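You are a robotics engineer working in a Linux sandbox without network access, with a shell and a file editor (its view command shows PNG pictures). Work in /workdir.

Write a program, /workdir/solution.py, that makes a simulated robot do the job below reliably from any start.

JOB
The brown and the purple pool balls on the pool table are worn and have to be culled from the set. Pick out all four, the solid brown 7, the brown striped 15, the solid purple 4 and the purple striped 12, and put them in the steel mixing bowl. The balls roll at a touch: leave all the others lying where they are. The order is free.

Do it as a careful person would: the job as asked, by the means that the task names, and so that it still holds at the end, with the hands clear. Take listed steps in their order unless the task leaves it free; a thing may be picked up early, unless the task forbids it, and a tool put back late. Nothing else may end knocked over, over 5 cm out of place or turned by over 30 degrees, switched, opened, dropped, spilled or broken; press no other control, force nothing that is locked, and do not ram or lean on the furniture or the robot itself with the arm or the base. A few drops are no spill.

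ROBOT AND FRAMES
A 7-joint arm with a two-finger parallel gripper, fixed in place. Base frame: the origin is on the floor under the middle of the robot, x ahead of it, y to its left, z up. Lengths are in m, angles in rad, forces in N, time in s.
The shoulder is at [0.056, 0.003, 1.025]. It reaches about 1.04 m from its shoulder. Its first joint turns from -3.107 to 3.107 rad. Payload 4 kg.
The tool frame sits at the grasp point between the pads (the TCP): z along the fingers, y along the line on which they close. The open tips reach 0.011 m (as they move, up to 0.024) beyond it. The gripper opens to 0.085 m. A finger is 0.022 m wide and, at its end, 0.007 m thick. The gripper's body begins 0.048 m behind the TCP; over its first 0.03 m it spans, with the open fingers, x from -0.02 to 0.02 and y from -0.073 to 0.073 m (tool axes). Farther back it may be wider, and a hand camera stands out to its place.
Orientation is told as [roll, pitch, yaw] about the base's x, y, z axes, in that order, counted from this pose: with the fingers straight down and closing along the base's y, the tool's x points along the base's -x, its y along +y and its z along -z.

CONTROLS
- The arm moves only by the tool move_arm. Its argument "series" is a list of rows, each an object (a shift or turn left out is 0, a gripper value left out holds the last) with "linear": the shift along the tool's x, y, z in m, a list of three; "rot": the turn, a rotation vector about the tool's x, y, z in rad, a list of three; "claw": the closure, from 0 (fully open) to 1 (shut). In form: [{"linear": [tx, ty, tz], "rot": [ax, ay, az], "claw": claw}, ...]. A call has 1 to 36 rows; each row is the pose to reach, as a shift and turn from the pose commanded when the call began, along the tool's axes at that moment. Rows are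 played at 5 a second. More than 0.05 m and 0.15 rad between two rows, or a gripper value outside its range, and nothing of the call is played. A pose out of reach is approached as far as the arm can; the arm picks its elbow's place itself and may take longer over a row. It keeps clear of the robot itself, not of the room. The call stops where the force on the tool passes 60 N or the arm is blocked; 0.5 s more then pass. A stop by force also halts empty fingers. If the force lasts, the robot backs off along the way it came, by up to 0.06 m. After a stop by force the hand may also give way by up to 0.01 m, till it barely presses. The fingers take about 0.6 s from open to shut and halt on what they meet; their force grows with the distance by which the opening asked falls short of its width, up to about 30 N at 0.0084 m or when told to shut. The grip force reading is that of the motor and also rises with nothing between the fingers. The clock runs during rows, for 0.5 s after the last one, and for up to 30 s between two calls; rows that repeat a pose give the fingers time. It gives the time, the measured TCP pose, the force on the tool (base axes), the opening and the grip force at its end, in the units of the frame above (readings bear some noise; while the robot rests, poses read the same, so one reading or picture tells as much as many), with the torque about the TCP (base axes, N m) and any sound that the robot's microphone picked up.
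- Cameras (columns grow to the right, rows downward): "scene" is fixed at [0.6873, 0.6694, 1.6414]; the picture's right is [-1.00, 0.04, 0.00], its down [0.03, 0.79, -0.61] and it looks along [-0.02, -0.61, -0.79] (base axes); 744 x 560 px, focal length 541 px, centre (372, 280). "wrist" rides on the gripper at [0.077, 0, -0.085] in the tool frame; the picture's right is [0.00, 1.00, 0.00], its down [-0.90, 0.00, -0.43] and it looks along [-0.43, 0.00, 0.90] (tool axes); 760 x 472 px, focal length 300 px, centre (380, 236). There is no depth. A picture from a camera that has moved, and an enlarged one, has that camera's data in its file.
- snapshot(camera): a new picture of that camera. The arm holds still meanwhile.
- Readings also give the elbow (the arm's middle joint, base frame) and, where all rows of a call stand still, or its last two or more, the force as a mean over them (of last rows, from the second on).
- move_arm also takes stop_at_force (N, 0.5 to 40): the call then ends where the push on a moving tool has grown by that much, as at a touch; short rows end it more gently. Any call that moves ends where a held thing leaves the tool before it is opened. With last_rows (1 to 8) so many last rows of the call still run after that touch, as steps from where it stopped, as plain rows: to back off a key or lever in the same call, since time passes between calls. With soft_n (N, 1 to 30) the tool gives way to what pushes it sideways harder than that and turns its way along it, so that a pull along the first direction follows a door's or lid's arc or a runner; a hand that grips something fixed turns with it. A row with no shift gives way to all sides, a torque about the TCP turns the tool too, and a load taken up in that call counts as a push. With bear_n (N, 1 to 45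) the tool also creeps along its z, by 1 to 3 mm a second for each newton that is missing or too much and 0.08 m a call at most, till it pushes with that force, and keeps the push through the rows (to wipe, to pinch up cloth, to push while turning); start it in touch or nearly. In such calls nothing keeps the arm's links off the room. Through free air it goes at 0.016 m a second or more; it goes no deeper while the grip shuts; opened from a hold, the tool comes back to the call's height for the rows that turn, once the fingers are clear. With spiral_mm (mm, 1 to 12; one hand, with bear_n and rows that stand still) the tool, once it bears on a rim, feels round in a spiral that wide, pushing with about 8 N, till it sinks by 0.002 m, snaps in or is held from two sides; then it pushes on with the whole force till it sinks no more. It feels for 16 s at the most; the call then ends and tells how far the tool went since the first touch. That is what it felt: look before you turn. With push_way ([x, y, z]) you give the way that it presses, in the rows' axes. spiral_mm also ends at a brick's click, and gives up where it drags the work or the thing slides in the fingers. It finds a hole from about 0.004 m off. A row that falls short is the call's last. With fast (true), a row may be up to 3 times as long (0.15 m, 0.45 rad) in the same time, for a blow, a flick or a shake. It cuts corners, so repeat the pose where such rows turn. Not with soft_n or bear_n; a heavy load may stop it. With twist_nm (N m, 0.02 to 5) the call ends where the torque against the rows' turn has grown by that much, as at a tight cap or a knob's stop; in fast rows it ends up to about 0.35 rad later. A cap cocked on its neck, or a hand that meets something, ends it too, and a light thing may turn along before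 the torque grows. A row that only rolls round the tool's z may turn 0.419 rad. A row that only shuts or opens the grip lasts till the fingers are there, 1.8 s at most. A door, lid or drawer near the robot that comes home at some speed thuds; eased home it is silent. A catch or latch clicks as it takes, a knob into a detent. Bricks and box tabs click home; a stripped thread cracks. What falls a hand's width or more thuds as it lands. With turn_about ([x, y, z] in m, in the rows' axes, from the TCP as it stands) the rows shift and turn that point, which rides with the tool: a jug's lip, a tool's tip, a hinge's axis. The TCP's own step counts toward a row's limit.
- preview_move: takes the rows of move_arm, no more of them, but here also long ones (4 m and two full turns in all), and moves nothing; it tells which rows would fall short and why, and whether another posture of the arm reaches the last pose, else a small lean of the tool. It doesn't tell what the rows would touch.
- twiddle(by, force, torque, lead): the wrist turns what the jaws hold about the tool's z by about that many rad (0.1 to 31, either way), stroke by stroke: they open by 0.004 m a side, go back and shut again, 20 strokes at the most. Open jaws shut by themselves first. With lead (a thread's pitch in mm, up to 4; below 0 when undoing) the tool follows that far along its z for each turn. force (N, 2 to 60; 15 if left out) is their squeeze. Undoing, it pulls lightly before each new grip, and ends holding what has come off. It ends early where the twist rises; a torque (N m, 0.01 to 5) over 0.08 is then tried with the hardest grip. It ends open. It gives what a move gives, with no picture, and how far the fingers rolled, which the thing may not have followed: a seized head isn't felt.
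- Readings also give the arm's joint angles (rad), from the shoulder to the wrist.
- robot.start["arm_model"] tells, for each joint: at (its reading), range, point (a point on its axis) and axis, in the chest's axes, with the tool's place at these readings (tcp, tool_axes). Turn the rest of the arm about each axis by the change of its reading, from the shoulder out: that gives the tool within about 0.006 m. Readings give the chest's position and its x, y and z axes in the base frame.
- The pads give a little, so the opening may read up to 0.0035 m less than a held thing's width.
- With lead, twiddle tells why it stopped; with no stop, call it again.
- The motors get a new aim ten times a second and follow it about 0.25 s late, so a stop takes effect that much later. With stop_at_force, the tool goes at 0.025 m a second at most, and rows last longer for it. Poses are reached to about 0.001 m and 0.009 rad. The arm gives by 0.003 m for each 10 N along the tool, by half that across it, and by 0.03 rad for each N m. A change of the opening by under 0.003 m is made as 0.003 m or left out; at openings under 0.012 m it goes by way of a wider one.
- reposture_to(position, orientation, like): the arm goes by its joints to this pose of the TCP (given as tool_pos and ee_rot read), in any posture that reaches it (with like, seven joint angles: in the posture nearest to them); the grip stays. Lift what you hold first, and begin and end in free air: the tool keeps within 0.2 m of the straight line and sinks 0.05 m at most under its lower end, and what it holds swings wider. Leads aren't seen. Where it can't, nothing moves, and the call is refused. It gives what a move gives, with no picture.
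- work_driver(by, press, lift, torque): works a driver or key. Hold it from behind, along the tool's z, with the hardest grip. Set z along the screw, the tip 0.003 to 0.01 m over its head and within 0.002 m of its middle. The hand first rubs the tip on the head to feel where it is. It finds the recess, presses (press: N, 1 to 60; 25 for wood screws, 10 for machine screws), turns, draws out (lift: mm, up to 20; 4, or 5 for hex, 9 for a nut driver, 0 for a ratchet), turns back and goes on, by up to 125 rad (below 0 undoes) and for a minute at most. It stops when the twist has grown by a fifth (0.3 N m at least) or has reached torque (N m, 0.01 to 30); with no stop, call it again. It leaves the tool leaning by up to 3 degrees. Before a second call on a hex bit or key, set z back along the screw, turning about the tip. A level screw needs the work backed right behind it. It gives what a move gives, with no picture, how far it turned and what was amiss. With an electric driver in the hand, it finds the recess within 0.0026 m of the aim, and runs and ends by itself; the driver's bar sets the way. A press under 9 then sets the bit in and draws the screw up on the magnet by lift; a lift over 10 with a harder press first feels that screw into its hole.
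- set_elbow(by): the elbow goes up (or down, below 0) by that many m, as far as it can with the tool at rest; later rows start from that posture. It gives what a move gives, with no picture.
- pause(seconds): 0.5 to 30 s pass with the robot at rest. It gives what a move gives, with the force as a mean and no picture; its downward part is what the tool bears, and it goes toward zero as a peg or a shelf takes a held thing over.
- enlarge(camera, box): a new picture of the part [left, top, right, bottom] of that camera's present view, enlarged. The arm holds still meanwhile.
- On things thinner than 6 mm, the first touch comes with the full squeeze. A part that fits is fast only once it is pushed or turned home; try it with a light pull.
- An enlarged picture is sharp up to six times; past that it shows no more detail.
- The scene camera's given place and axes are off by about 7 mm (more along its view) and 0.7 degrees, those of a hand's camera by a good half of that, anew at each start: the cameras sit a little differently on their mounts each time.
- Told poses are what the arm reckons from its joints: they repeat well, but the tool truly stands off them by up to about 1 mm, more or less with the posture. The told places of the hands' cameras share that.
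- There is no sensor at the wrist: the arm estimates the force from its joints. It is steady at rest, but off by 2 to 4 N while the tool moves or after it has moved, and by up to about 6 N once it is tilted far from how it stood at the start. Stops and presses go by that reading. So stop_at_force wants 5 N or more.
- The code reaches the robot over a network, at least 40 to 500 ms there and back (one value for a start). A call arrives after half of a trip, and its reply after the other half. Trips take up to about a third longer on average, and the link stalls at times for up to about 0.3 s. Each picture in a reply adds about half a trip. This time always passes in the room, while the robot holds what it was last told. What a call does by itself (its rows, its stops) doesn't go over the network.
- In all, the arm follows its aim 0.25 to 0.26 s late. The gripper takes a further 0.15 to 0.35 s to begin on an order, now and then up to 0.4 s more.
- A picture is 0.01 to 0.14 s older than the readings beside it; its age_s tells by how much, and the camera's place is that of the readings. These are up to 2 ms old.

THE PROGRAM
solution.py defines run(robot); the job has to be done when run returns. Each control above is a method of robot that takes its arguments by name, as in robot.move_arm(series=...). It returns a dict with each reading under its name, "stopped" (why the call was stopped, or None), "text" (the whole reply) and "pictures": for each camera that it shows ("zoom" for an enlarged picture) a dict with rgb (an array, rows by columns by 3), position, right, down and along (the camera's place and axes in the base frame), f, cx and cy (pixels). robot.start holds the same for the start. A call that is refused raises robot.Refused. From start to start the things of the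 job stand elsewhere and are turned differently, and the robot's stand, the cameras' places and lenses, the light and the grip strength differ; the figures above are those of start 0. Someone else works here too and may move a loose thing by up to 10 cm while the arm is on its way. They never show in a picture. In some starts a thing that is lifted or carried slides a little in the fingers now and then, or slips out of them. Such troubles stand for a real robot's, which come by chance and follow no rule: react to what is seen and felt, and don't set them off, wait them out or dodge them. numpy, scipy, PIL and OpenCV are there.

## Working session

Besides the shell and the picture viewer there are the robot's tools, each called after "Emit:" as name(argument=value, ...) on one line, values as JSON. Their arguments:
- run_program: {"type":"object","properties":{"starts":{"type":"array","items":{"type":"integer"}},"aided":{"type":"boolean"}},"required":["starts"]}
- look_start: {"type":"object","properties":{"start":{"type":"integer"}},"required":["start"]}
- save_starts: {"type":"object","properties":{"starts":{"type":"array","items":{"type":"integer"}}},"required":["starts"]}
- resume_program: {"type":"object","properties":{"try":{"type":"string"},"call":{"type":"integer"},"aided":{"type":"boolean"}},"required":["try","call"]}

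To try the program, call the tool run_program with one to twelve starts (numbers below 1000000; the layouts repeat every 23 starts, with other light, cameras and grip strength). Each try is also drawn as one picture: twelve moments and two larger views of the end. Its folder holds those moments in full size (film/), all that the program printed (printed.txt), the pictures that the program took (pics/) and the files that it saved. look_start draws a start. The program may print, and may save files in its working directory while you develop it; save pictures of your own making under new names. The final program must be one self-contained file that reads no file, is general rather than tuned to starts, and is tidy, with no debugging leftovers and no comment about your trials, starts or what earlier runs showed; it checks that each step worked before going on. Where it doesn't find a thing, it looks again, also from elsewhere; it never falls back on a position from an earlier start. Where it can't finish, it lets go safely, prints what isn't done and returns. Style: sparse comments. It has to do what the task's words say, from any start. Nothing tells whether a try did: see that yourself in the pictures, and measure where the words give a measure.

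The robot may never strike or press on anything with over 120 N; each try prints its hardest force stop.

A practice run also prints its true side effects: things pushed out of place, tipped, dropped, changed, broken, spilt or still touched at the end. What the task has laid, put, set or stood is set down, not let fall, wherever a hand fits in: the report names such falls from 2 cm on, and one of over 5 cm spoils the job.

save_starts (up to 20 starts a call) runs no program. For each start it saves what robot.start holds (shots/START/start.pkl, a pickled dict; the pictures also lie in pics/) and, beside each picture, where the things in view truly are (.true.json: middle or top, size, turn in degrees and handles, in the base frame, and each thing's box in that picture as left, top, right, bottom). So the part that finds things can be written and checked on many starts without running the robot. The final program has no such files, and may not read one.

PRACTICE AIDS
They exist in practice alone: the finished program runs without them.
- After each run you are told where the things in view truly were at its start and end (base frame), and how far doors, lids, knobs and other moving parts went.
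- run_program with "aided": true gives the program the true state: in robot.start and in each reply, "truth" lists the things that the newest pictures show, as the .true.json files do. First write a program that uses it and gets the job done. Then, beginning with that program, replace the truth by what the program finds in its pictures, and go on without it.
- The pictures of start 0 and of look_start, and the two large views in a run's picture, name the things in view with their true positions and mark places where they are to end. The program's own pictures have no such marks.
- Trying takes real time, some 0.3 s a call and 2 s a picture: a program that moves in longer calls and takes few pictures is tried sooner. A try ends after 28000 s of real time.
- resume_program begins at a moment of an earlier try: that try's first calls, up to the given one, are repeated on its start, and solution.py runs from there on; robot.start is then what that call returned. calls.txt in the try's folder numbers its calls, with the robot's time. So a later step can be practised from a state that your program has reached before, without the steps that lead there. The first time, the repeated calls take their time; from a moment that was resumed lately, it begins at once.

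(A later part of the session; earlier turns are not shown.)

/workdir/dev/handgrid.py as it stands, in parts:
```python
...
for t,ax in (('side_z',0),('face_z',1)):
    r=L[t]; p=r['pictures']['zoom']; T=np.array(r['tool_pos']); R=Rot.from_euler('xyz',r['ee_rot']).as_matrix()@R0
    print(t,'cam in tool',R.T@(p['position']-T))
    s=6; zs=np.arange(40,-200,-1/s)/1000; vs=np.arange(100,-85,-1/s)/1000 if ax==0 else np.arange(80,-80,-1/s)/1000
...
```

View /tmp/m0.png

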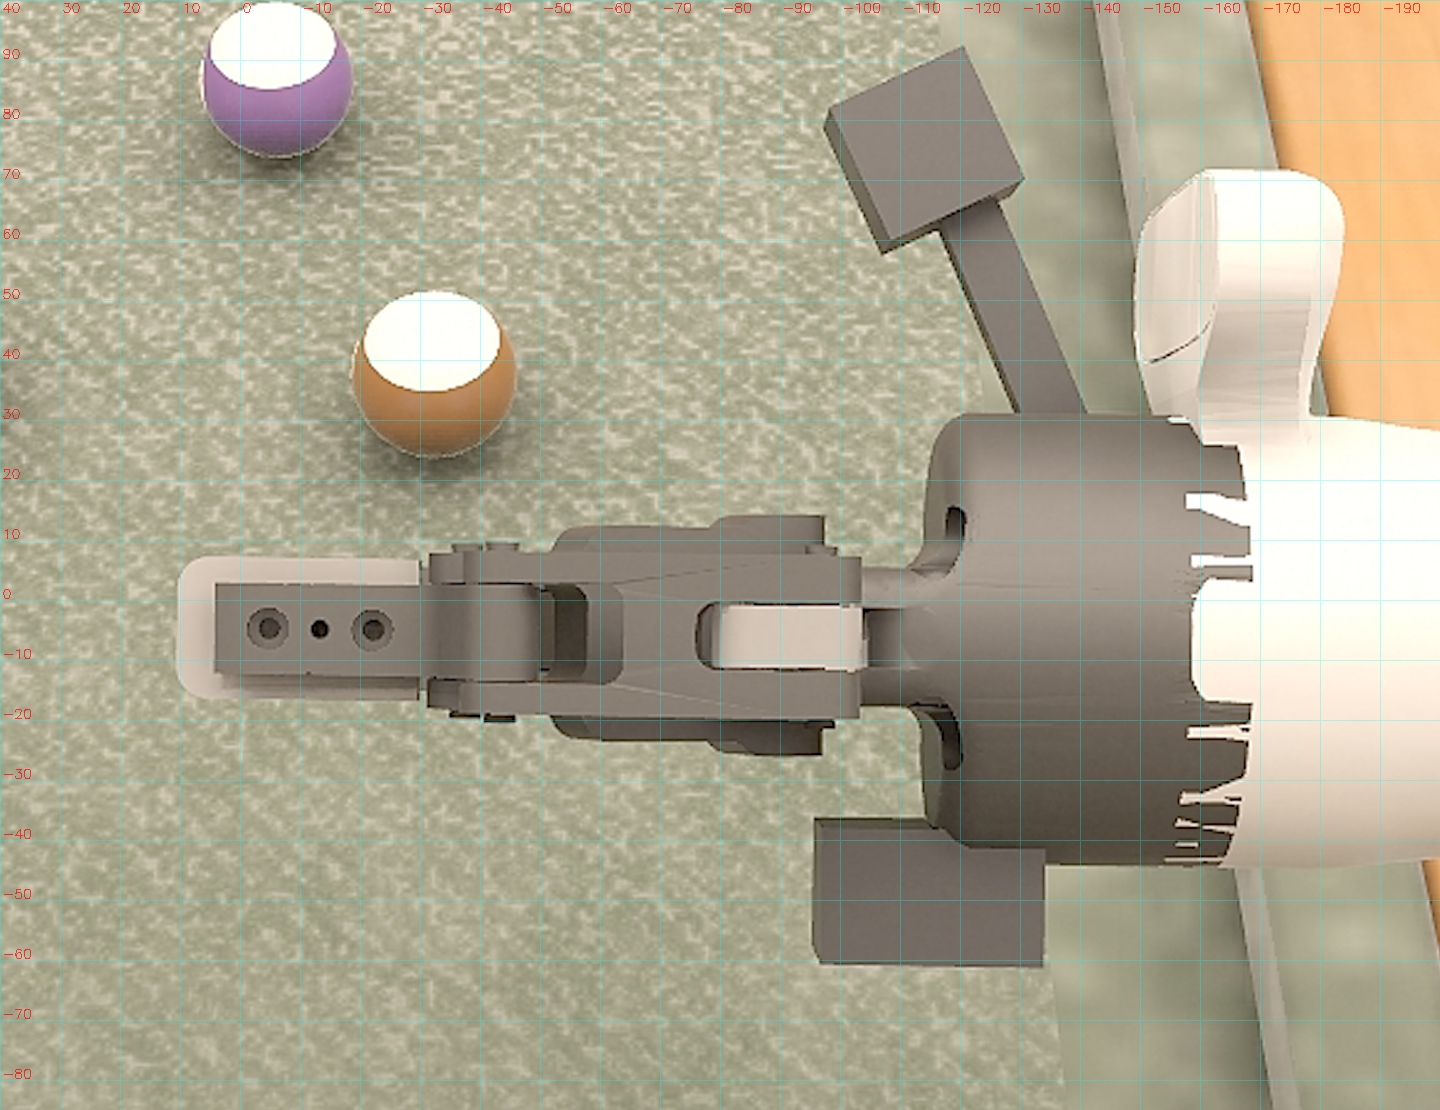

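View /tmp/m1.png

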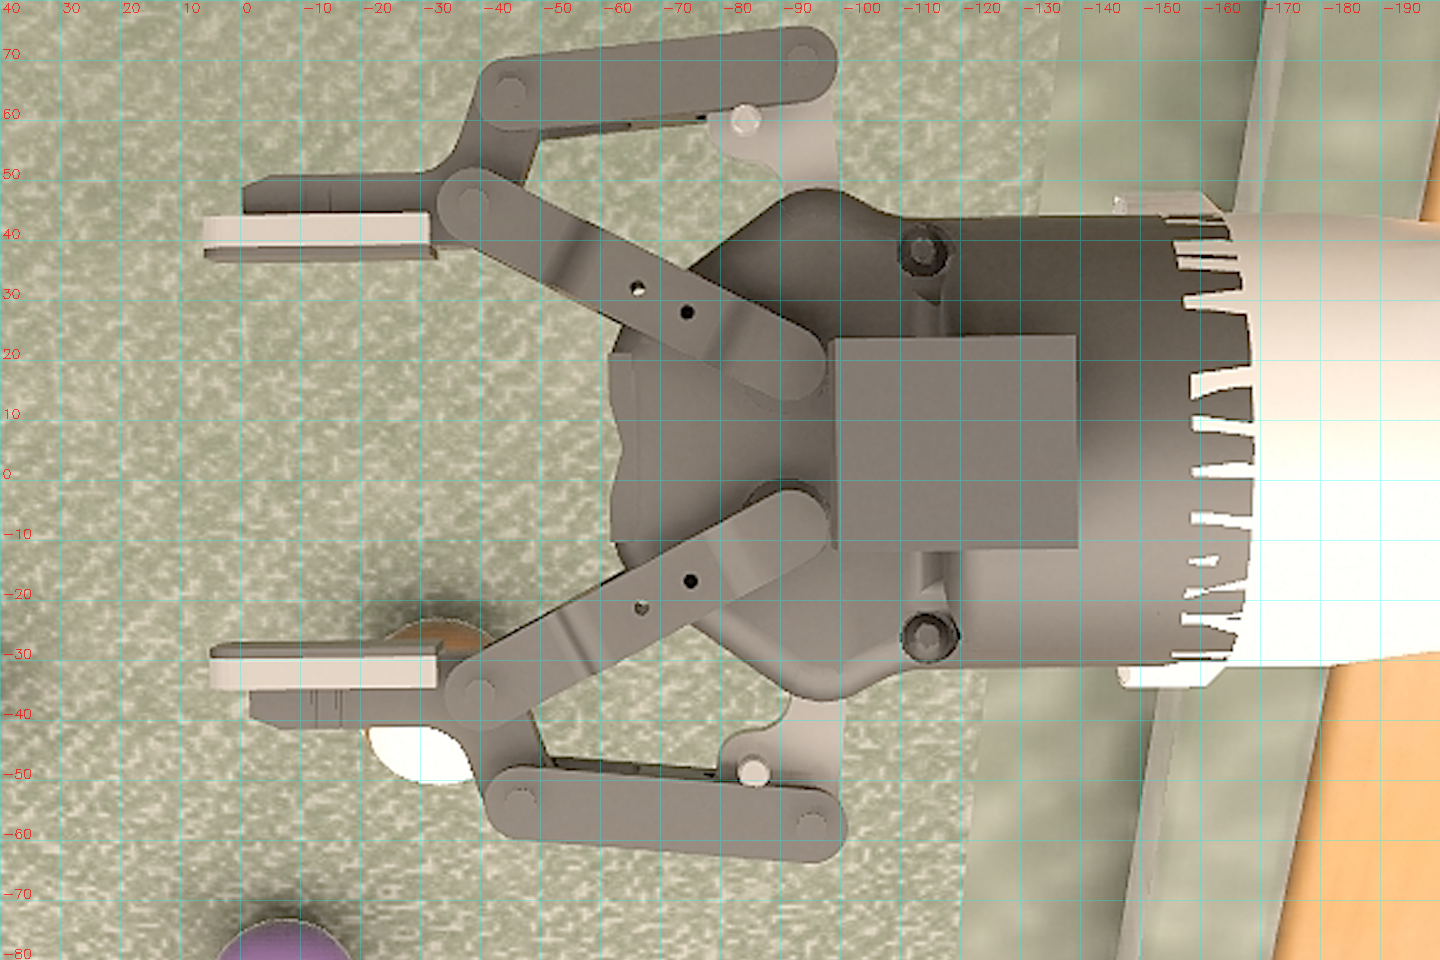

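```bash
cd /workdir; cat > dev/geo.py <<'EOF'
import numpy as np
from scipy.spatial.transform import Rotation as Rot
from scipy.optimize import differential_evolution
RB=28.6
def parts(w,hull=True):
    h=w/2; t=11-44+np.sqrt(57.5**2-(37-(42.65-h))**2)
    fol=[(h+7,t-6),(h+11.5,t-6),(h+13.5,t-11),(h+31,t-48),(h+31,t-55),(h+3,t-50)] if hull else [(h+7,t-6),(h+11.5,t-6),(h+13.5,t-11),(h+13.5,t-50),(h+7,t-50)]
    P=[(11,[(h,t),(h+7.5,t),(h+7.5,t-37.5),(h,t-37.5)]),
       (7.5,fol),
       (8.5,[(h+13,t-37),(h+25,t-44),(h+25,t-56),(h+5,t-50)]),
       (13.5,[(h+21,t-45),(h+28,t-45),(h+31.5,t-49),(69,-84),(55,-87)]),
       (14,[(h+4,t-38),(h+10,t-38),(h+14,t-44),(18,-82),(7,-76)]),
       (18.5,[(h-4,t-52),(h+6,t-58),(18,-82),(7,-76)]),
       (16,[(0,-48),(18,-48),(43,-80),(43,-100),(0,-100)]),
       (38,[(0,-99),(38,-99),(38,-200),(0,-200)])]
    return [(-a,a,np.array(p,float)) for a,p in P]+[(-55,-30,np.array([(0,-82),(17,-82),(17,-122),(0,-122)],float))],t
def dist(q,P):
    best=np.full(q.shape[:-1],1e9)
    yz=np.stack([np.abs(q[...,1]),q[...,2]],-1)[...,None,:]
    for lo,hi,p in P:
        e=np.roll(p,-1,0)-p; d=yz-p
        s=np.clip((d*e).sum(-1)/(e*e).sum(-1),0,1)
        dd=np.linalg.norm(d-s[...,None]*e,axis=-1).min(-1)
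        cr=e[:,0]*d[...,1]-e[:,1]*d[...,0]
        dd=np.where((cr<=0).all(-1)|(cr>=0).all(-1),0,dd)
        best=np.minimum(best,np.hypot(dd,np.maximum(0,np.maximum(lo-q[...,0],q[...,0]-hi))))
    return best
def verts(P): return np.array([(x,s*y,z) for lo,hi,p in P for x in (lo,hi) for s in (1,-1) for y,z in p])
def frame(az,tilt,roll): return Rot.from_euler('ZYZ',np.stack([az,np.pi-tilt,roll+np.pi],-1)).as_matrix()
def solve(r,daz,nb,m,g,hull=True,tw=1.0):
    P,t=parts(2*RB+2*g,hull); V=verts(P); tg=parts(2*RB)[1]
    sh=np.array([-r*np.cos(daz),-r*np.sin(daz),226.])
    N=np.array([[61.2*np.cos(np.radians(a))*k,61.2*np.sin(np.radians(a))*k,0] for a,k in nb])
    def ev(x):
        x=x.T; R=frame(x[:,0],x[:,1],x[:,2]); b=np.stack([x[:,3],0*x[:,3],tg-x[:,4]],-1)
        T=-np.einsum('nij,nj->ni',R,b)
        q=np.einsum('nji,nkj->nki',R,N[None]-T[:,None])
        c=dist(q,P).min(-1)-RB
        tab=(R[:,2]@V.T).min(-1)+T[:,2]+RB
        reach=np.linalg.norm(T-309.5*R[:,:,2]-sh,axis=-1)
        return c,tab,reach
    def f(x):
        c,tab,reach=ev(x)
        return -np.minimum(c,tab*tw)+np.maximum(0,reach-731)*2
    o=differential_evolution(f,[(-1.2,1.2),(0,1.45),(-1.5,1.5),(-11+m,11-m),(m,20)],vectorized=True,updating='deferred',popsize=40,maxiter=120,seed=1,polish=False,tol=1e-4)
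    c,tab,re=ev(o.x[:,None])
    return 'clr %.1f tab %.1f az %.0f tilt %.0f roll %.0f bx %.1f depth %.1f'%(c[0],tab[0],*np.degrees(o.x[:3]),*o.x[3:])
if __name__=='__main__':
    print(frame(np.array(0.),np.array(0.5),np.array(0.)).round(2))
    brown=[(60,1),(240,1),(0,1),(30,1.732),(-30,1.732),(60,2)]
    purple=[(60,1),(0,1),(-60,1),(240,2),(60,2)]
    for name,nb,rs in (('brown',brown,(850,900,950,970)),('purple',purple,(880,930,980,1000))):
        for r in rs:
            for m in (4,0,-4):
                print(name,r,'m',m,solve(r,np.radians(-3),nb,m,2.5),' | nohull',solve(r,np.radians(-3),nb,m,2.5,False))
EOF
python3 dev/geo.py
```

```text
[[ 0.88  0.    0.48]
 [ 0.   -1.    0.  ]
 [ 0.48  0.   -0.88]]
brown 850 m 4 clr 13.5 tab 13.5 az -7 tilt 22 roll -39 bx -0.2 depth 4.0  | nohull clr 13.5 tab 13.5 az -7 tilt 22 roll -39 bx -0.2 depth 4.0
brown 850 m 0 clr 15.5 tab 15.5 az 19 tilt 48 roll -29 bx -11.0 depth 0.0  | nohull clr 15.2 tab 15.2 az -18 tilt 23 roll -52 bx -0.2 depth 0.0
brown 850 m -4 clr 19.8 tab 19.8 az 22 tilt 49 roll -30 bx -15.0 depth -4.0  | nohull clr 19.8 tab 19.8 az 22 tilt 49 roll -30 bx -15.0 depth -4.0
brown 900 m 4 clr 12.6 tab 12.6 az 9 tilt 33 roll -26 bx -2.1 depth 4.0  | nohull clr 12.6 tab 12.6 az 9 tilt 33 roll -26 bx -2.1 depth 4.0
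brown 900 m 0 clr 15.5 tab 15.5 az 19 tilt 48 roll -29 bx -11.0 depth 0.0  | nohull clr 15.5 tab 15.5 az 19 tilt 48 roll -29 bx -11.0 depth 0.0
brown 900 m -4 clr 19.8 tab 19.8 az 22 tilt 49 roll -30 bx -15.0 depth -4.0  | nohull clr 19.8 tab 19.8 az 22 tilt 49 roll -30 bx -15.0 depth -4.0
brown 950 m 4 clr 11.2 tab 11.2 az 13 tilt 46 roll -28 bx -7.0 depth 4.0  | nohull clr 11.2 tab 11.2 az 13 tilt 46 roll -28 bx -7.0 depth 4.0
brown 950 m 0 clr 15.4 tab 15.4 az 18 tilt 48 roll -29 bx -11.0 depth 0.0  | nohull clr 15.4 tab 15.4 az 18 tilt 48 roll -29 bx -11.0 depth 0.0
brown 950 m -4 clr 19.8 tab 19.8 az 22 tilt 49 roll -30 bx -15.0 depth -4.0  | nohull clr 19.8 tab 19.8 az 22 tilt 49 roll -30 bx -15.0 depth -4.0
brown 970 m 4 clr 9.7 tab 9.7 az 10 tilt 50 roll -29 bx -7.0 depth 4.0  | nohull clr 9.7 tab 9.7 az 10 tilt 50 roll -29 bx -7.0 depth 4.0
brown 970 m 0 clr 13.9 tab 13.9 az 15 tilt 52 roll -31 bx -11.0 depth 0.0  | nohull clr 13.9 tab 13.9 az 15 tilt 52 roll -31 bx -11.0 depth 0.0
brown 970 m -4 clr 18.2 tab 18.2 az 18 tilt 53 roll -32 bx -15.0 depth -4.0  | nohull clr 18.2 tab 18.2 az 18 tilt 53 roll -32 bx -15.0 depth -4.0
purple 880 m 4 clr 7.3 tab 7.3 az 36 tilt 49 roll -36 bx -7.0 depth 4.0  | nohull clr 7.3 tab 7.3 az 36 tilt 49 roll -36 bx -7.0 depth 4.0
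purple 880 m 0 clr 11.7 tab 11.7 az -35 tilt 49 roll 37 bx -11.0 depth 0.0  | nohull clr 11.7 tab 11.7 az -35 tilt 50 roll 37 bx -11.0 depth 0.0
purple 880 m -4 clr 16.1 tab 16.1 az -33 tilt 49 roll 39 bx -15.0 depth -4.0  | nohull clr 16.1 tab 16.1 az -33 tilt 49 roll 39 bx -15.0 depth -4.0
purple 930 m 4 clr 7.1 tab 7.0 az -32 tilt 47 roll 38 bx -7.0 depth 4.0  | nohull clr 7.0 tab 7.0 az -33 tilt 48 roll 37 bx -7.0 depth 4.0
purple 930 m 0 clr 11.7 tab 11.7 az -35 tilt 50 roll 37 bx -11.0 depth 0.0  | nohull clr 11.7 tab 11.7 az -35 tilt 49 roll 37 bx -11.0 depth 0.0
purple 930 m -4 clr 16.1 tab 16.1 az -33 tilt 49 roll 39 bx -15.0 depth -4.0  | nohull clr 16.1 tab 16.1 az -33 tilt 49 roll 39 bx -15.0 depth -4.0
purple 980 m 4 clr 4.4 tab 4.4 az -1 tilt 73 roll 33 bx -7.0 depth 4.0  | nohull clr 4.4 tab 4.4 az 1 tilt 73 roll -33 bx -7.0 depth 4.0
purple 980 m 0 clr 8.5 tab 8.5 az 17 tilt 56 roll -40 bx -11.0 depth 0.0  | nohull clr 8.7 tab 8.7 az 5 tilt 73 roll -33 bx -11.0 depth 0.0
purple 980 m -4 clr 13.4 tab 13.4 az 15 tilt 54 roll -41 bx -15.0 depth -4.0  | nohull clr 13.4 tab 13.4 az 16 tilt 55 roll -41 bx -15.0 depth -4.0
purple 1000 m 4 clr 4.4 tab 4.4 az 1 tilt 73 roll -33 bx -7.0 depth 4.0  | nohull clr 4.4 tab 4.4 az 1 tilt 73 roll -33 bx -7.0 depth 4.0
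purple 1000 m 0 clr 8.7 tab 8.7 az -5 tilt 73 roll 33 bx -11.0 depth 0.0  | nohull clr 8.7 tab 8.7 az -5 tilt 73 roll 33 bx -11.0 depth 0.0
purple 1000 m -4 clr 13.3 tab 13.3 az 8 tilt 73 roll -33 bx -15.0 depth -4.0  | nohull clr 13.3 tab 13.3 az 8 tilt 73 roll -33 bx -15.0 depth -4.0
```

Emit:
save_starts(starts=[23,24,25,26,27,28,29,30,31,32,33,34,35,36,37,38,39,40,41,42])

```text
shots/23: start.pkl, pics/000_scene.true.json, pics/000_wrist.true.json
shots/24: start.pkl, pics/000_scene.true.json, pics/000_wrist.true.json
shots/25: start.pkl, pics/000_scene.true.json, pics/000_wrist.true.json
shots/26: start.pkl, pics/000_scene.true.json, pics/000_wrist.true.json
shots/27: start.pkl, pics/000_scene.true.json, pics/000_wrist.true.json
shots/28: start.pkl, pics/000_scene.true.json, pics/000_wrist.true.json
shots/29: start.pkl, pics/000_scene.true.json, pics/000_wrist.true.json
shots/30: start.pkl, pics/000_scene.true.json, pics/000_wrist.true.json
shots/31: start.pkl, pics/000_scene.true.json, pics/000_wrist.true.json
shots/32: start.pkl, pics/000_scene.true.json, pics/000_wrist.true.json
shots/33: start.pkl, pics/000_scene.true.json, pics/000_wrist.true.json
shots/34: start.pkl, pics/000_scene.true.json, pics/000_wrist.true.json
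shots/35: start.pkl, pics/000_scene.true.json, pics/000_wrist.true.json
shots/36: start.pkl, pics/000_scene.true.json, pics/000_wrist.true.json
shots/37: start.pkl, pics/000_scene.true.json, pics/000_wrist.true.json
shots/38: start.pkl, pics/000_scene.true.json, pics/000_wrist.true.json
shots/39: start.pkl, pics/000_scene.true.json, pics/000_wrist.true.json
shots/40: start.pkl, pics/000_scene.true.json, pics/000_wrist.true.json
shots/41: start.pkl, pics/000_scene.true.json, pics/000_wrist.true.json
shots/42: start.pkl, pics/000_scene.true.json, pics/000_wrist.true.json
```

```bash
cd /workdir; cat > dev/p1_base.py <<'EOF'
"""Cull the brown and the purple pool balls into the steel mixing bowl."""
import cv2
import numpy as np
from scipy import ndimage
from scipy.optimize import differential_evolution, least_squares
from scipy.spatial.transform import Rotation

BALL = 0.0286           # radius of a pool ball
USUAL_CLOTH = 0.77      # height of a pool table: a first guess, measured later
RIM_RADIUS, RIM_HEIGHT = 0.128, 0.123
UP = np.array([0.0, 0.0, 1.0])
FINGERS_DOWN = np.diag([-1.0, 1.0, -1.0])
FULL_OPEN = 0.0853
CAMERA_AT = np.array([0.077, 0.0, -0.085])
CAMERA_AXES = np.array([[0.0, -0.9006, -0.4347], [1.0, 0.0, 0.0], [0.0, -0.4347, 0.9006]])


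def unit(v):
    return v / np.linalg.norm(v, axis=-1, keepdims=True)


def turn(vector):
    return Rotation.from_rotvec(vector).as_matrix()


def flat(v):
    return np.array([v[0], v[1], 0.0])


def apart(a, b):
    return np.linalg.norm((np.asarray(a) - b)[..., :2], axis=-1)


def hand_axes(heading, tilt, roll=0.0):
    """Fingers lean by tilt from straight down toward heading; at no roll the camera is on top."""
    angles = np.stack(np.broadcast_arrays(heading, np.pi - tilt, roll + np.pi), -1)
    return Rotation.from_euler("ZYZ", angles).as_matrix()


class Hand:
    """The gripper at one opening, as convex outlines in the tool's y and z, drawn out along x."""

    def __init__(self, opening):
        h = 500 * opening
        t = np.sqrt(57.5 ** 2 - (h - 5.65) ** 2) - 33
        parts = [
            (-11, 11, [(h, t), (h + 7.5, t), (h + 7.5, t - 37.5), (h, t - 37.5)]),
            (-7.5, 7.5, [(h + 7, t - 6), (h + 11.5, t - 6), (h + 13.5, t - 9), (h + 31, t - 48), (h + 3, t - 50)]),
            (-13.5, 13.5, [(h + 21, t - 45), (h + 28, t - 45), (h + 32, t - 49), (69, -86), (55, -87)]),
            (-14, 14, [(h + 4, t - 38), (h + 10, t - 38), (h + 14, t - 44), (18, -82), (7, -76)]),
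            (-19, 19, [(h - 7, t - 52), (h + 4, t - 58), (18, -82), (7, -76)]),
            (-16, 16, [(0, -48), (18, -48), (43, -80), (43, -100), (0, -100)]),
            (-40, 40, [(0, -99), (40, -99), (46, -330), (0, -330)]),
            (-55, -30, [(0, -82), (17, -82), (17, -122), (0, -122)]),
            (38, 98, [(0, -84), (22, -84), (46, -140), (46, -172), (0, -172)]),
        ]
        self.tip = t / 1000
        self.parts = [(lo / 1000, hi / 1000, np.array(p) / 1000) for lo, hi, p in parts]
        self.solids = [np.array([(x, side * y, z) for x in (lo, hi) for y, z in p])
                       for lo, hi, p in self.parts for side in (1, -1)]
        self.corners = np.vstack(self.solids)

    def distance(self, points):
        best = np.full(points.shape[:-1], np.inf)
        x, y, z = points[..., 0], np.abs(points[..., 1:2]), points[..., 2:]
        for lo, hi, p in self.parts:
            ey, ez = (np.roll(p, -1, 0) - p).T
            dy, dz = y - p[:, 0], z - p[:, 1]
            s = np.clip((dy * ey + dz * ez) / (ey ** 2 + ez ** 2), 0, 1)
            square = ((dy - s * ey) ** 2 + (dz - s * ez) ** 2).min(-1)
            square[(ey * dz - ez * dy <= 0).all(-1)] = 0
            best = np.minimum(best, square + np.maximum(0, np.maximum(lo - x, x - hi)) ** 2)
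        return np.sqrt(best)

EOF
cat > dev/p2_vision.py <<'EOF'

class View:
    """One picture with its camera; `hidden` marks pixels that the hand covers."""

    def __init__(self, picture):
        self.rgb = np.asarray(picture["rgb"], np.float32)
        self.f, self.centre = picture["f"], np.array([picture["cx"], picture["cy"]])
        self.told_at = np.array(picture["position"], float)
        axes = np.column_stack([picture[k] for k in ("right", "down", "along")])
        self.told_axes = Rotation.from_matrix(axes).as_matrix()
        self.at, self.axes = self.told_at, self.told_axes
        self.hidden = np.zeros(self.rgb.shape[:2], np.uint8)
        log = np.log(cv2.GaussianBlur(self.rgb, (0, 0), 0.8) + 14)
        self.tone = np.dstack([0.4 * log.mean(-1), log[..., 0] - log[..., 1], log[..., 2] - log[..., 1]])

    def correct(self, mount):
        self.at = self.told_at + self.told_axes @ mount[:3]
        self.axes = self.told_axes @ turn(mount[3:])

    def pixels(self, points):
        q = (points - self.at) @ self.axes
        return self.centre + self.f * q[..., :2] / np.maximum(q[..., 2:], 1e-3) - 0.5

    def rays(self, pixels):
        q = (pixels + 0.5 - self.centre) / self.f
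        return unit(np.concatenate([q, np.ones_like(q[..., :1])], -1) @ self.axes.T)

    def sample(self, image, points, outside=0):
        uv = self.pixels(points).astype(np.float32).reshape(-1, points.shape[-2], 2)
        got = cv2.remap(image, uv, None, cv2.INTER_LINEAR, borderValue=outside)
        return got.reshape(points.shape[:-1] + image.shape[2:])

    def shows(self, points):
        return self.sample(self.hidden, points, 255) == 0

    def hide(self, points, margin):
        points = points[(points - self.at) @ self.axes[:, 2] > 0.005]
        if len(points) > 2:
            hull = cv2.convexHull(np.round(self.pixels(points)).astype(np.int32))
            cv2.fillConvexPoly(self.hidden, hull, 255)
            cv2.polylines(self.hidden, [hull], True, 255, 2 * margin)

    def outline(self, centre, scales, count=72):
        """Points on rings that appear round a ball's middle; scale 1 is its outline."""
        way = centre - self.at
        far = np.linalg.norm(way)
        u = unit(np.cross(way, self.axes[:, 0]))
        v = np.cross(way / far, u)
        a = np.linspace(0, 2 * np.pi, count, endpoint=False)[:, None, None]
        radius = BALL * far / np.sqrt(max(far ** 2 - BALL ** 2, 1e-6))
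        return centre + radius * np.asarray(scales)[:, None] * (np.cos(a) * u + np.sin(a) * v)

    def covered(self, points, centres, margin=1.06):
        """Which lines of sight pass through any of these balls."""
        rays = unit(points - self.at)
        result = np.zeros(points.shape[:-1], bool)
        for c in centres:
            result |= np.linalg.norm(np.cross(rays, c - self.at), axis=-1) < margin * BALL
        return result

    def edges(self):
        """Edge pixels: their lines of sight, the normals of their tangent planes and weights."""
        tone = cv2.GaussianBlur(self.tone, (0, 0), 1.0)
        gx, gy = cv2.Scharr(tone, -1, 1, 0) / 32, cv2.Scharr(tone, -1, 0, 1) / 32
        xx, yy, xy = (gx * gx).sum(-1), (gy * gy).sum(-1), (gx * gy).sum(-1)
        size = np.sqrt(np.hypot(xx - yy, 2 * xy))
        v, u = np.nonzero((size > 0.015) & (self.hidden == 0))
        angle = 0.5 * np.arctan2(2 * xy[v, u], (xx - yy)[v, u])
        du, dv = np.cos(angle), np.sin(angle)
        crest = np.ones(len(u), bool)
        for s in (1, -1):
            crest &= size[v, u] >= ndimage.map_coordinates(size, [v + s * dv, u + s * du], order=1)
        spot = np.column_stack([u, v])[crest].astype(float)
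        rays = self.rays(spot)
        normals = unit(np.cross(rays, self.rays(spot + np.column_stack([-dv, du])[crest])))
        down = rays[:, 2] < -0.25
        return rays[down], normals[down], np.minimum(size[v, u][crest] / 0.05, 1)[down]


def peaks(places, weights, cell, count):
    """The places (x, y) where votes pile up, best first."""
    half = 1.4
    n = int(2 * half / cell)
    votes = np.histogram2d(*places[:, :2].T, n, [[-half, half]] * 2, weights=weights)[0]
    votes = cv2.GaussianBlur(votes, (0, 0), 1.2)
    i, j = np.nonzero((votes == ndimage.maximum_filter(votes, 7)) & (votes > 0))
    best = np.argsort(-votes[i, j])[:count]
    return (np.column_stack([i, j])[best] + 0.5) * 2 * half / n - half


class Sighting:
    """A ball's outline, fitted in one view. With level None its distance comes from its size."""

    def __init__(self, view, guess, level, others=()):
        self.view, self.at, self.support = view, np.array(guess, float), 0.0
        far = np.linalg.norm(self.at - view.at)
        self.nearer = [c for c in others if np.linalg.norm(c - view.at) < far]
        self.pixel = far / view.f
        for width in (0.22, 0.12, 0.07):
            if not self.fit(max(width, 2.5 * self.pixel / BALL), level):
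                self.support = 0.0
                return

    def fit(self, width, level):
        view = self.view
        step = 0.5 * self.pixel / BALL
        scales = 1 + step * np.arange(-round(width / step) - 1, round(width / step) + 2)
        rings = view.outline(self.at, scales)
        middle = rings[:, len(scales) // 2]
        free = view.shows(rings).all(1) & ~view.covered(middle, self.nearer)
        self.visible = free.mean()
        if self.visible < 0.3:
            return False
        tone = ndimage.uniform_filter1d(view.sample(view.tone, rings), 3, axis=0, mode="wrap")[free]
        slope = np.linalg.norm(tone[:, 2:] - tone[:, :-2], axis=-1)
        k = np.clip((slope * (1 - 0.5 * ((scales[1:-1] - 1) / width) ** 2)).argmax(1), 1, slope.shape[1] - 2)
        a, b, c = (slope[np.arange(len(k)), k + d] for d in (-1, 0, 1))
        crest = (b >= a) & (b >= c) & (b > 0.025)
        if crest.sum() < 12:
            return False
        scale = scales[k + 1] + step * np.clip(0.5 * (c - a) / np.maximum(2 * b - a - c, 1e-6), -1, 1)
        rays = unit(self.at + scale[:, None] * (middle[free] - self.at) - view.at)[crest]
        n = 3 if level is None else 2
        for tolerance in (3, 2, 1, 0.7, 0.7):
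            off = self.at - view.at
            off = off - (rays @ off)[:, None] * rays
            miss = np.linalg.norm(off, axis=1) - BALL
            weight = np.sqrt(np.minimum(b[crest], 0.1)) / (1 + (miss / (tolerance * self.pixel)) ** 2)
            self.at[:n] -= np.linalg.lstsq(unit(off)[:, :n] * weight[:, None], miss * weight, rcond=None)[0]
        good = np.abs(miss) < 0.8 * self.pixel + 0.0002
        self.rim = rays[good] @ view.axes
        self.support = good.sum() / free.sum()
        return good.sum() >= 12 and np.linalg.norm(self.at - view.at) > 2 * BALL

    def read_colour(self, cloth):
        view = self.view
        spots = view.outline(self.at, np.sqrt(np.linspace(0.02, 0.86, 14)))
        free = view.shows(spots) & ~view.covered(spots, self.nearer)
        rgb, tone = view.sample(view.rgb, spots)[free], view.sample(view.tone, spots)[free]
        self.clothy = like_cloth(tone, cloth).mean() if len(rgb) > 100 else 1.0
        self.rgb, self.tone, self.cloth = rgb, tone, cloth


def like_cloth(tone, cloth):
    off = tone - cloth
    return (np.hypot(off[..., 1], off[..., 2]) < 0.11) & (off[..., 0] < 0.22)


def cloth_tone(view):
    """The commonest greenish tone of the picture."""
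    tone = cv2.blur(view.tone, (7, 7))[::4, ::4][view.hidden[::4, ::4] == 0]
    green = tone[(tone[:, 1] < 0.03) & (tone[:, 2] < 0.03) & (tone[:, 1] + tone[:, 2] < -0.12)]
    return np.median(green if len(green) > 200 else tone, 0)


def find_balls(view, level, expected=()):
    rays, normals, weights = view.edges()
    votes, shares = [], []
    for side in (BALL, -BALL):
        far = (level - view.at[2] - side * normals[:, 2]) / rays[:, 2]
        votes.append(view.at + far[:, None] * rays + side * normals)
        shares.append(weights * far * (rays @ view.axes[:, 2]) ** 1.5)
    guesses = [c[:2] for c in expected] + list(peaks(np.vstack(votes), np.concatenate(shares), 0.003, 70))
    cloth = cloth_tone(view)
    found = []
    for _ in range(3):
        known = [s.at for s in found]
        guesses = [g for g in guesses if all(apart(c[:2], g) > 1.7 * BALL for c in known)]
        tried = [Sighting(view, [*g, level], level, known) for g in guesses]
        for s in sorted((s for s in tried if s.support > 0.55), key=lambda s: -s.support * s.visible):
            s.read_colour(cloth)
            if (s.clothy < 0.45 and s.support * s.visible > 0.33
                    and all(apart(s.at, o.at) > 1.85 * BALL for o in found)):
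                found.append(s)
        if len(found) == len(known):
            break
    final = [Sighting(view, s.at, level, [o.at for o in found if o is not s]) for s in found]
    final = [s for s in final if s.support > 0.5]
    for s in final:
        s.read_colour(cloth)
    return final

EOF
cat > dev/t_scene.py <<'EOF'
import pickle,json,sys,time
exec(open('dev/p1_base.py').read()+open('dev/p2_vision.py').read())
def draw(v,S,txt=None):
    im=v.rgb[...,::-1].astype('u1').copy()
    for s in S:
        cv2.polylines(im,[np.round(v.pixels(v.outline(s.at,[1.0])[:,0])*16).astype('i4')],True,(255,0,255),1,cv2.LINE_AA,4)
        u=v.pixels(s.at).astype(int); cv2.putText(im,txt(s) if txt else '%d'%(s.support*100),(u[0]-9,u[1]+4),0,0.4,(255,255,0),1)
    return im
if __name__=='__main__':
  ims=[]
  for i in range(43):
    d=pickle.load(open(f'shots/{i}/start.pkl','rb')); t0=time.time()
    v=View(d['pictures']['scene']); S=find_balls(v,0.7986)
    T=[x['centre'] for x in json.load(open(f'shots/{i}/pics/000_scene.true.json'))['things'] if x['name']=='pool ball']
    e=[min(apart(s.at,c) for s in S) for c in np.array(T)]
    print(i,len(S),np.round(np.array(e)*1000),'minsup %.2f'%min(s.support for s in S),'%.1fs'%(time.time()-t0),end=' | ' if i%2==0 else '\n')
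    ims.append(draw(v,S))
  pickle.dump(ims,open('/tmp/ims.pkl','wb'))
EOF
python3 dev/t_scene.py
```

```text
0 13 [158. 176.  30.  28.] minsup 0.60 0.5s | 1 14 [28. 30. 26. 29.] minsup 0.57 0.5s
2 14 [ 15. 189.  15.   8.] minsup 0.54 0.5s | 3 9 [  7. 217.  59.   7.] minsup 0.53 0.4s
4 13 [11.  9. 55.  8.] minsup 0.53 0.5s | 5 13 [38. 51. 38. 38.] minsup 0.56 0.5s
6 16 [9. 9. 6. 7.] minsup 0.57 0.3s | 7 13 [231.   8.  53.   8.] minsup 0.54 0.4s
8 13 [14. 18. 48. 14.] minsup 0.54 0.5s | 9 15 [222.  13.  17.  15.] minsup 0.59 0.6s
10 14 [13. 13. 51. 10.] minsup 0.57 0.5s | 11 15 [11. 11. 14. 13.] minsup 0.58 0.5s
12 15 [14. 16. 14. 14.] minsup 0.52 0.5s | 13 7 [239.  18.  74.  16.] minsup 0.56 0.4s
14 7 [317. 258.  59.  11.] minsup 0.60 0.5s | 15 15 [ 6.  7. 12.  6.] minsup 0.58 0.5s
16 15 [19. 23. 17. 19.] minsup 0.53 0.8s | 17 12 [  9.   8. 100.   6.] minsup 0.60 0.9s
18 11 [6. 7. 4. 3.] minsup 0.54 0.9s | 19 16 [17. 25. 18. 21.] minsup 0.57 0.8s
20 12 [ 9. 10. 54.  7.] minsup 0.58 0.8s | 21 9 [227.   2.  56.   5.] minsup 0.57 0.6s
22 16 [4. 3. 5. 5.] minsup 0.54 0.8s | 23 11 [ 9.  7. 56.  8.] minsup 0.53 0.6s
24 16 [23. 24. 21. 24.] minsup 0.56 0.8s | 25 10 [ 32. 196.  56.   4.] minsup 0.56 0.8s
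26 12 [ 9.  8. 53.  9.] minsup 0.60 0.5s | 27 13 [ 9. 13. 55. 14.] minsup 0.53 0.4s
28 13 [237. 236.  42.  15.] minsup 0.58 0.6s | 29 7 [262. 260.  15.  16.] minsup 0.56 0.7s
30 12 [16. 15. 11. 11.] minsup 0.53 0.7s | 31 13 [247.  11.  17.  47.] minsup 0.53 0.6s
32 16 [21. 25. 17. 16.] minsup 0.54 0.5s | 33 12 [182.  29.  62.  19.] minsup 0.62 0.5s
34 14 [221.  14.  10.  13.] minsup 0.64 0.5s | 35 11 [12. 15. 52. 14.] minsup 0.71 0.5s
36 4 [345. 267.  61.  58.] minsup 0.58 0.5s | 37 13 [174.  21.  22.  23.] minsup 0.53 0.5s
38 15 [6. 6. 3. 6.] minsup 0.56 0.5s | 39 12 [11. 10. 53. 12.] minsup 0.57 0.4s
40 9 [238. 215. 100.   5.] minsup 0.54 0.7s | 41 13 [10. 16. 14. 14.] minsup 0.57 0.4s
42 14 [10. 14. 59.  8.] minsup 0.54 0.5s | 
```

```bash
cd /workdir; cat > /tmp/a.py <<'EOF'
exec(open('dev/t_scene.py').read().split("if __name__")[0])
rows=[]
for i in (0,14,36,21):
    d=pickle.load(open(f'shots/{i}/start.pkl','rb')); v=View(d['pictures']['scene']); cl=cloth_tone(v)
    T=[x for x in json.load(open(f'shots/{i}/pics/000_scene.true.json'))['things'] if x['name']=='pool ball']
    row=[]
    for x in T[:3]:
        b=x['box']; c=np.array([(b[0]+b[2])/2,(b[1]+b[3])/2]); r=v.rays(c); p=v.at+r*(0.7986-v.at[2])/r[2]
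        s=Sighting(v,p,0.7986); s.read_colour(cl); print(i,round(s.support,2),round(s.clothy,2),(s.at-p).round(3),cl.round(2))
        u=c.astype(int); im=cv2.resize(v.rgb[u[1]-26:u[1]+26,u[0]-26:u[0]+26,::-1].astype('u1'),None,fx=5,fy=5,interpolation=cv2.INTER_NEAREST)
        for q in (v.pixels(v.at+s.rim@v.axes.T)-u+26.5)*5: cv2.circle(im,tuple(q.astype(int)),1,(255,0,255),-1)
        row.append(im)
    rows.append(np.hstack(row))
cv2.imwrite('/tmp/m0.png',np.vstack([np.hstack(rows[:2]),np.hstack(rows[2:])]))
EOF
python3 /tmp/a.py
```

```text
0 0.56 0.01 [-0.001 -0.004  0.   ] [ 1.91  0.02 -0.27]
0 0.51 0.0 [ 0.002 -0.002  0.   ] [ 1.91  0.02 -0.27]
0 0.58 0.03 [-0.    -0.004  0.   ] [ 1.91  0.02 -0.27]
14 0.43 0.0 [-0.002 -0.     0.   ] [ 1.94 -0.03 -0.19]
14 0.38 0.0 [-0.    -0.001  0.   ] [ 1.94 -0.03 -0.19]
14 0.31 0.0 [-0.003 -0.002  0.   ] [ 1.94 -0.03 -0.19]
36 0.42 0.08 [-0.003 -0.     0.   ] [ 1.92 -0.01 -0.24]
36 0.4 0.04 [-0.001 -0.     0.   ] [ 1.92 -0.01 -0.24]
36 0.44 0.01 [ 0.002 -0.001  0.   ] [ 1.92 -0.01 -0.24]
21 0.42 0.0 [-0.003  0.001  0.   ] [ 1.95 -0.03 -0.27]
21 0.57 0.0 [-0.002  0.     0.   ] [ 1.95 -0.03 -0.27]
21 0.49 0.0 [ 0.001 -0.002  0.   ] [ 1.95 -0.03 -0.27]
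```

View /tmp/m0.png

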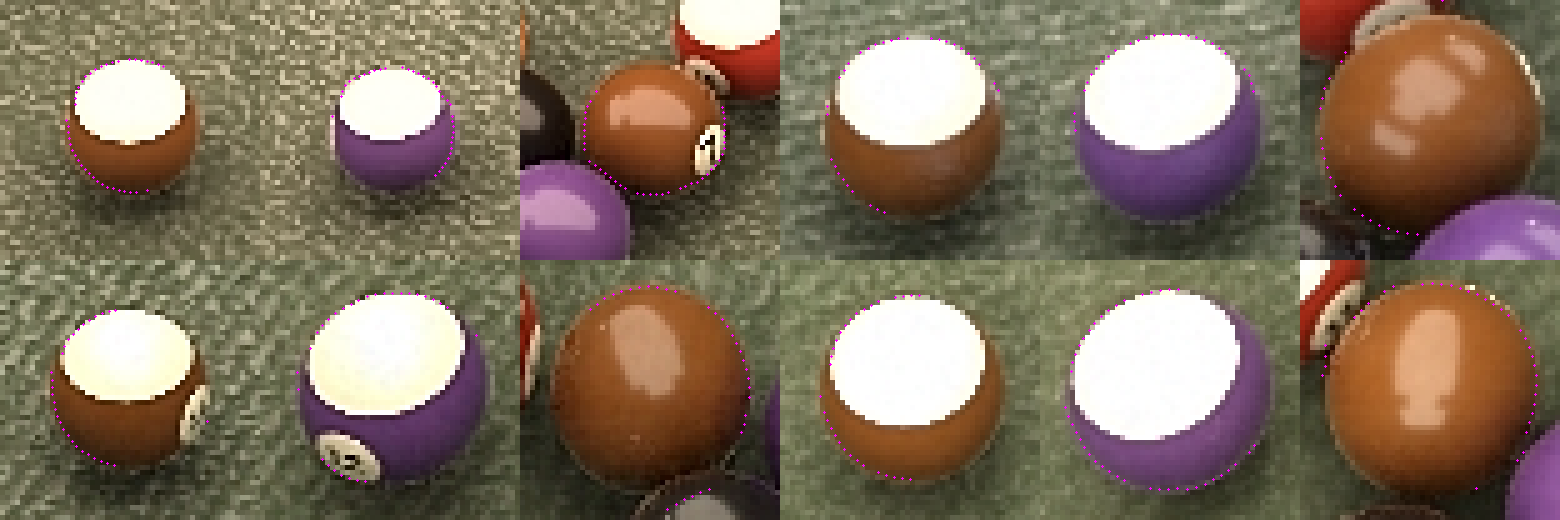

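```bash
cd /workdir; python3 - <<'EOF'
s=open('dev/p2_vision.py').read()
a=s.index('class Sighting'); b=s.index('    def read_colour')
s=s[:a]+'''class Sighting:
    """A ball's outline, fitted in one view with its middle at a given level."""

    def __init__(self, view, guess, others=()):
        self.view, self.at, self.support = view, np.array(guess, float), 0.0
        far = np.linalg.norm(self.at - view.at)
        self.nearer = [c for c in others if np.linalg.norm(c - view.at) < far]
        self.pixel = far / view.f
        self.radius = self.usual_radius = BALL - 0.4 * self.pixel
        for width in (0.22, 0.12, 0.06):
            if not self.fit(max(width, 2.5 * self.pixel / BALL)):
                self.support = 0.0
                return

    def fit(self, width):
        view = self.view
        step = 0.5 * self.pixel / BALL
        offsets = step * np.arange(-round(width / step) - 1, round(width / step) + 2)
        scales = self.radius / BALL + offsets
        rings = view.outline(self.at, scales)
        rim = view.outline(self.at, [1.0])[:, 0]
        free = view.shows(rings).all(1) & ~view.covered(rim, self.nearer)
        self.visible = free.mean()
        if self.visible < 0.3:
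            return False
        colour = ndimage.uniform_filter1d(view.sample(view.smooth, rings), 3, axis=0, mode="wrap")[free]
        change = (colour[:, 2:] - colour[:, :-2]) / (colour.mean((1, 2), keepdims=True) + 20)
        slope = np.linalg.norm(change @ CONTRASTS, axis=-1)
        k = np.clip((slope * (1 - 0.5 * (offsets[1:-1] / width) ** 2)).argmax(1), 1, slope.shape[1] - 2)
        a, b, c = (slope[np.arange(len(k)), k + d] for d in (-1, 0, 1))
        crest = (b >= a) & (b >= c) & (b > 0.025)
        if crest.sum() < 12:
            return False
        scale = scales[k + 1] + step * np.clip(0.5 * (c - a) / np.maximum(2 * b - a - c, 1e-6), -1, 1)
        rays = unit(self.at + scale[:, None] * (rim[free] - self.at) - view.at)[crest]
        for tolerance in (3, 2, 1, 0.7, 0.7):
            off = self.at - view.at
            off = off - (rays @ off)[:, None] * rays
            miss = np.linalg.norm(off, axis=1) - self.radius
            weight = np.sqrt(np.minimum(10 * b[crest], 1)) / (1 + (miss / (tolerance * self.pixel)) ** 2)
            rows = np.column_stack([unit(off)[:, :2], -np.ones(len(off))]) * weight[:, None]
            shift = np.linalg.lstsq(np.vstack([rows, [0, 0, 2]]),
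                                    np.append(miss * weight, 2 * (self.radius - self.usual_radius)), rcond=None)[0]
            self.at[:2] -= shift[:2]
            self.radius -= shift[2]
        good = np.abs(miss) < 0.8 * self.pixel + 0.0002
        self.support = good.sum() / free.sum()
        self.bearing = unit(self.at - view.at) @ view.axes
        return good.sum() >= 12 and abs(self.radius - self.usual_radius) < self.pixel + 0.05 * BALL

'''+s[b:]
s=s.replace("        log = np.log(cv2.GaussianBlur(self.rgb, (0, 0), 0.8) + 14)\n        self.tone = np.dstack([0.4 * log.mean(-1), log[..., 0] - log[..., 1], log[..., 2] - log[..., 1]])\n","        self.smooth = cv2.GaussianBlur(self.rgb, (0, 0), 0.8)\n        self.tone = np.log(self.smooth + 14) @ CONTRASTS\n")
s=s.replace("Sighting(view, [*g, level], level, known)","Sighting(view, [*g, level], known)").replace("Sighting(view, s.at, level, [o","Sighting(view, s.at, [o")
open('dev/p2_vision.py','w').write(s)
s=open('dev/p1_base.py').read()
s=s.replace("\n\n\ndef unit","\nCONTRASTS = np.float32([[0.133, 1, 0], [0.133, -1, -1], [0.133, 0, 1]])   # lightness, red - green, blue - green\n\n\ndef unit")
open('dev/p1_base.py','w').write(s)
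EOF
python3 dev/t_scene.py; python3 -c "
import pickle,cv2,numpy as np
I=pickle.load(open('/tmp/ims.pkl','rb')); I=[I[i] for i in (3,4,13,28,36,40)]
cv2.imwrite('/tmp/m0.png',np.vstack([np.hstack(I[:3]),np.hstack(I[3:])]))"
```

```text
0 15 [31. 36. 30. 28.] minsup 0.73 1.0s | 1 15 [27. 30. 27. 26.] minsup 0.66 0.8s
2 15 [14. 17. 12. 11.] minsup 0.64 0.8s | 3 15 [5. 4. 5. 5.] minsup 0.72 0.6s
4 15 [11.  9.  7.  6.] minsup 0.63 0.7s | 5 14 [37. 50. 38. 35.] minsup 0.62 0.6s
6 17 [10.  9.  7.  8.] minsup 0.53 0.6s | 7 13 [11.  7.  7.  8.] minsup 0.60 0.5s
8 13 [14. 18. 14. 13.] minsup 0.57 0.4s | 9 16 [12. 14. 16. 16.] minsup 0.60 0.6s
10 16 [13. 13.  9.  8.] minsup 0.53 0.6s | 11 17 [11. 12. 12. 12.] minsup 0.51 0.6s
12 15 [16. 16. 14. 14.] minsup 0.77 0.6s | 13 9 [19. 19. 16. 16.] minsup 0.74 0.4s
14 11 [11. 13. 12. 12.] minsup 0.62 0.6s | 15 18 [8. 7. 9. 7.] minsup 0.53 0.4s
16 15 [19. 21. 17. 17.] minsup 0.61 0.6s | 17 13 [8. 8. 6. 6.] minsup 0.68 0.6s
18 11 [6. 7. 5. 5.] minsup 0.68 0.5s | 19 15 [17. 24. 19. 19.] minsup 0.73 0.6s
20 14 [10. 10.  8.  8.] minsup 0.61 0.5s | 21 12 [4. 2. 4. 5.] minsup 0.62 0.4s
22 17 [4. 5. 5. 6.] minsup 0.54 0.7s | 23 13 [9. 7. 7. 7.] minsup 0.58 0.6s
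24 16 [22. 23. 21. 22.] minsup 0.65 0.5s | 25 14 [5. 5. 6. 5.] minsup 0.51 0.4s
26 12 [8. 8. 8. 8.] minsup 0.57 0.4s | 27 13 [ 9. 13. 13. 13.] minsup 0.59 0.4s
28 16 [20. 25. 19. 16.] minsup 0.71 0.5s | 29 15 [14. 17. 16. 16.] minsup 0.68 0.6s
30 15 [16. 14. 12. 12.] minsup 0.56 0.4s | 31 15 [10. 10. 15. 17.] minsup 0.57 0.6s
32 15 [20. 24. 16. 14.] minsup 0.54 0.6s | 33 15 [24. 26. 22. 21.] minsup 0.69 0.6s
34 15 [ 9. 12. 11. 12.] minsup 0.70 0.5s | 35 13 [11. 15. 13. 12.] minsup 0.69 0.6s
36 12 [6. 0. 4. 6.] minsup 0.66 0.5s | 37 15 [24. 21. 22. 22.] minsup 0.58 0.4s
38 15 [6. 7. 4. 4.] minsup 0.51 0.5s | 39 14 [11.  9. 11. 13.] minsup 0.53 0.4s
40 11 [3. 3. 4. 5.] minsup 0.79 0.4s | 41 14 [10. 16. 14. 14.] minsup 0.56 0.5s
42 16 [ 9. 13. 10.  9.] minsup 0.53 0.6s | 
```

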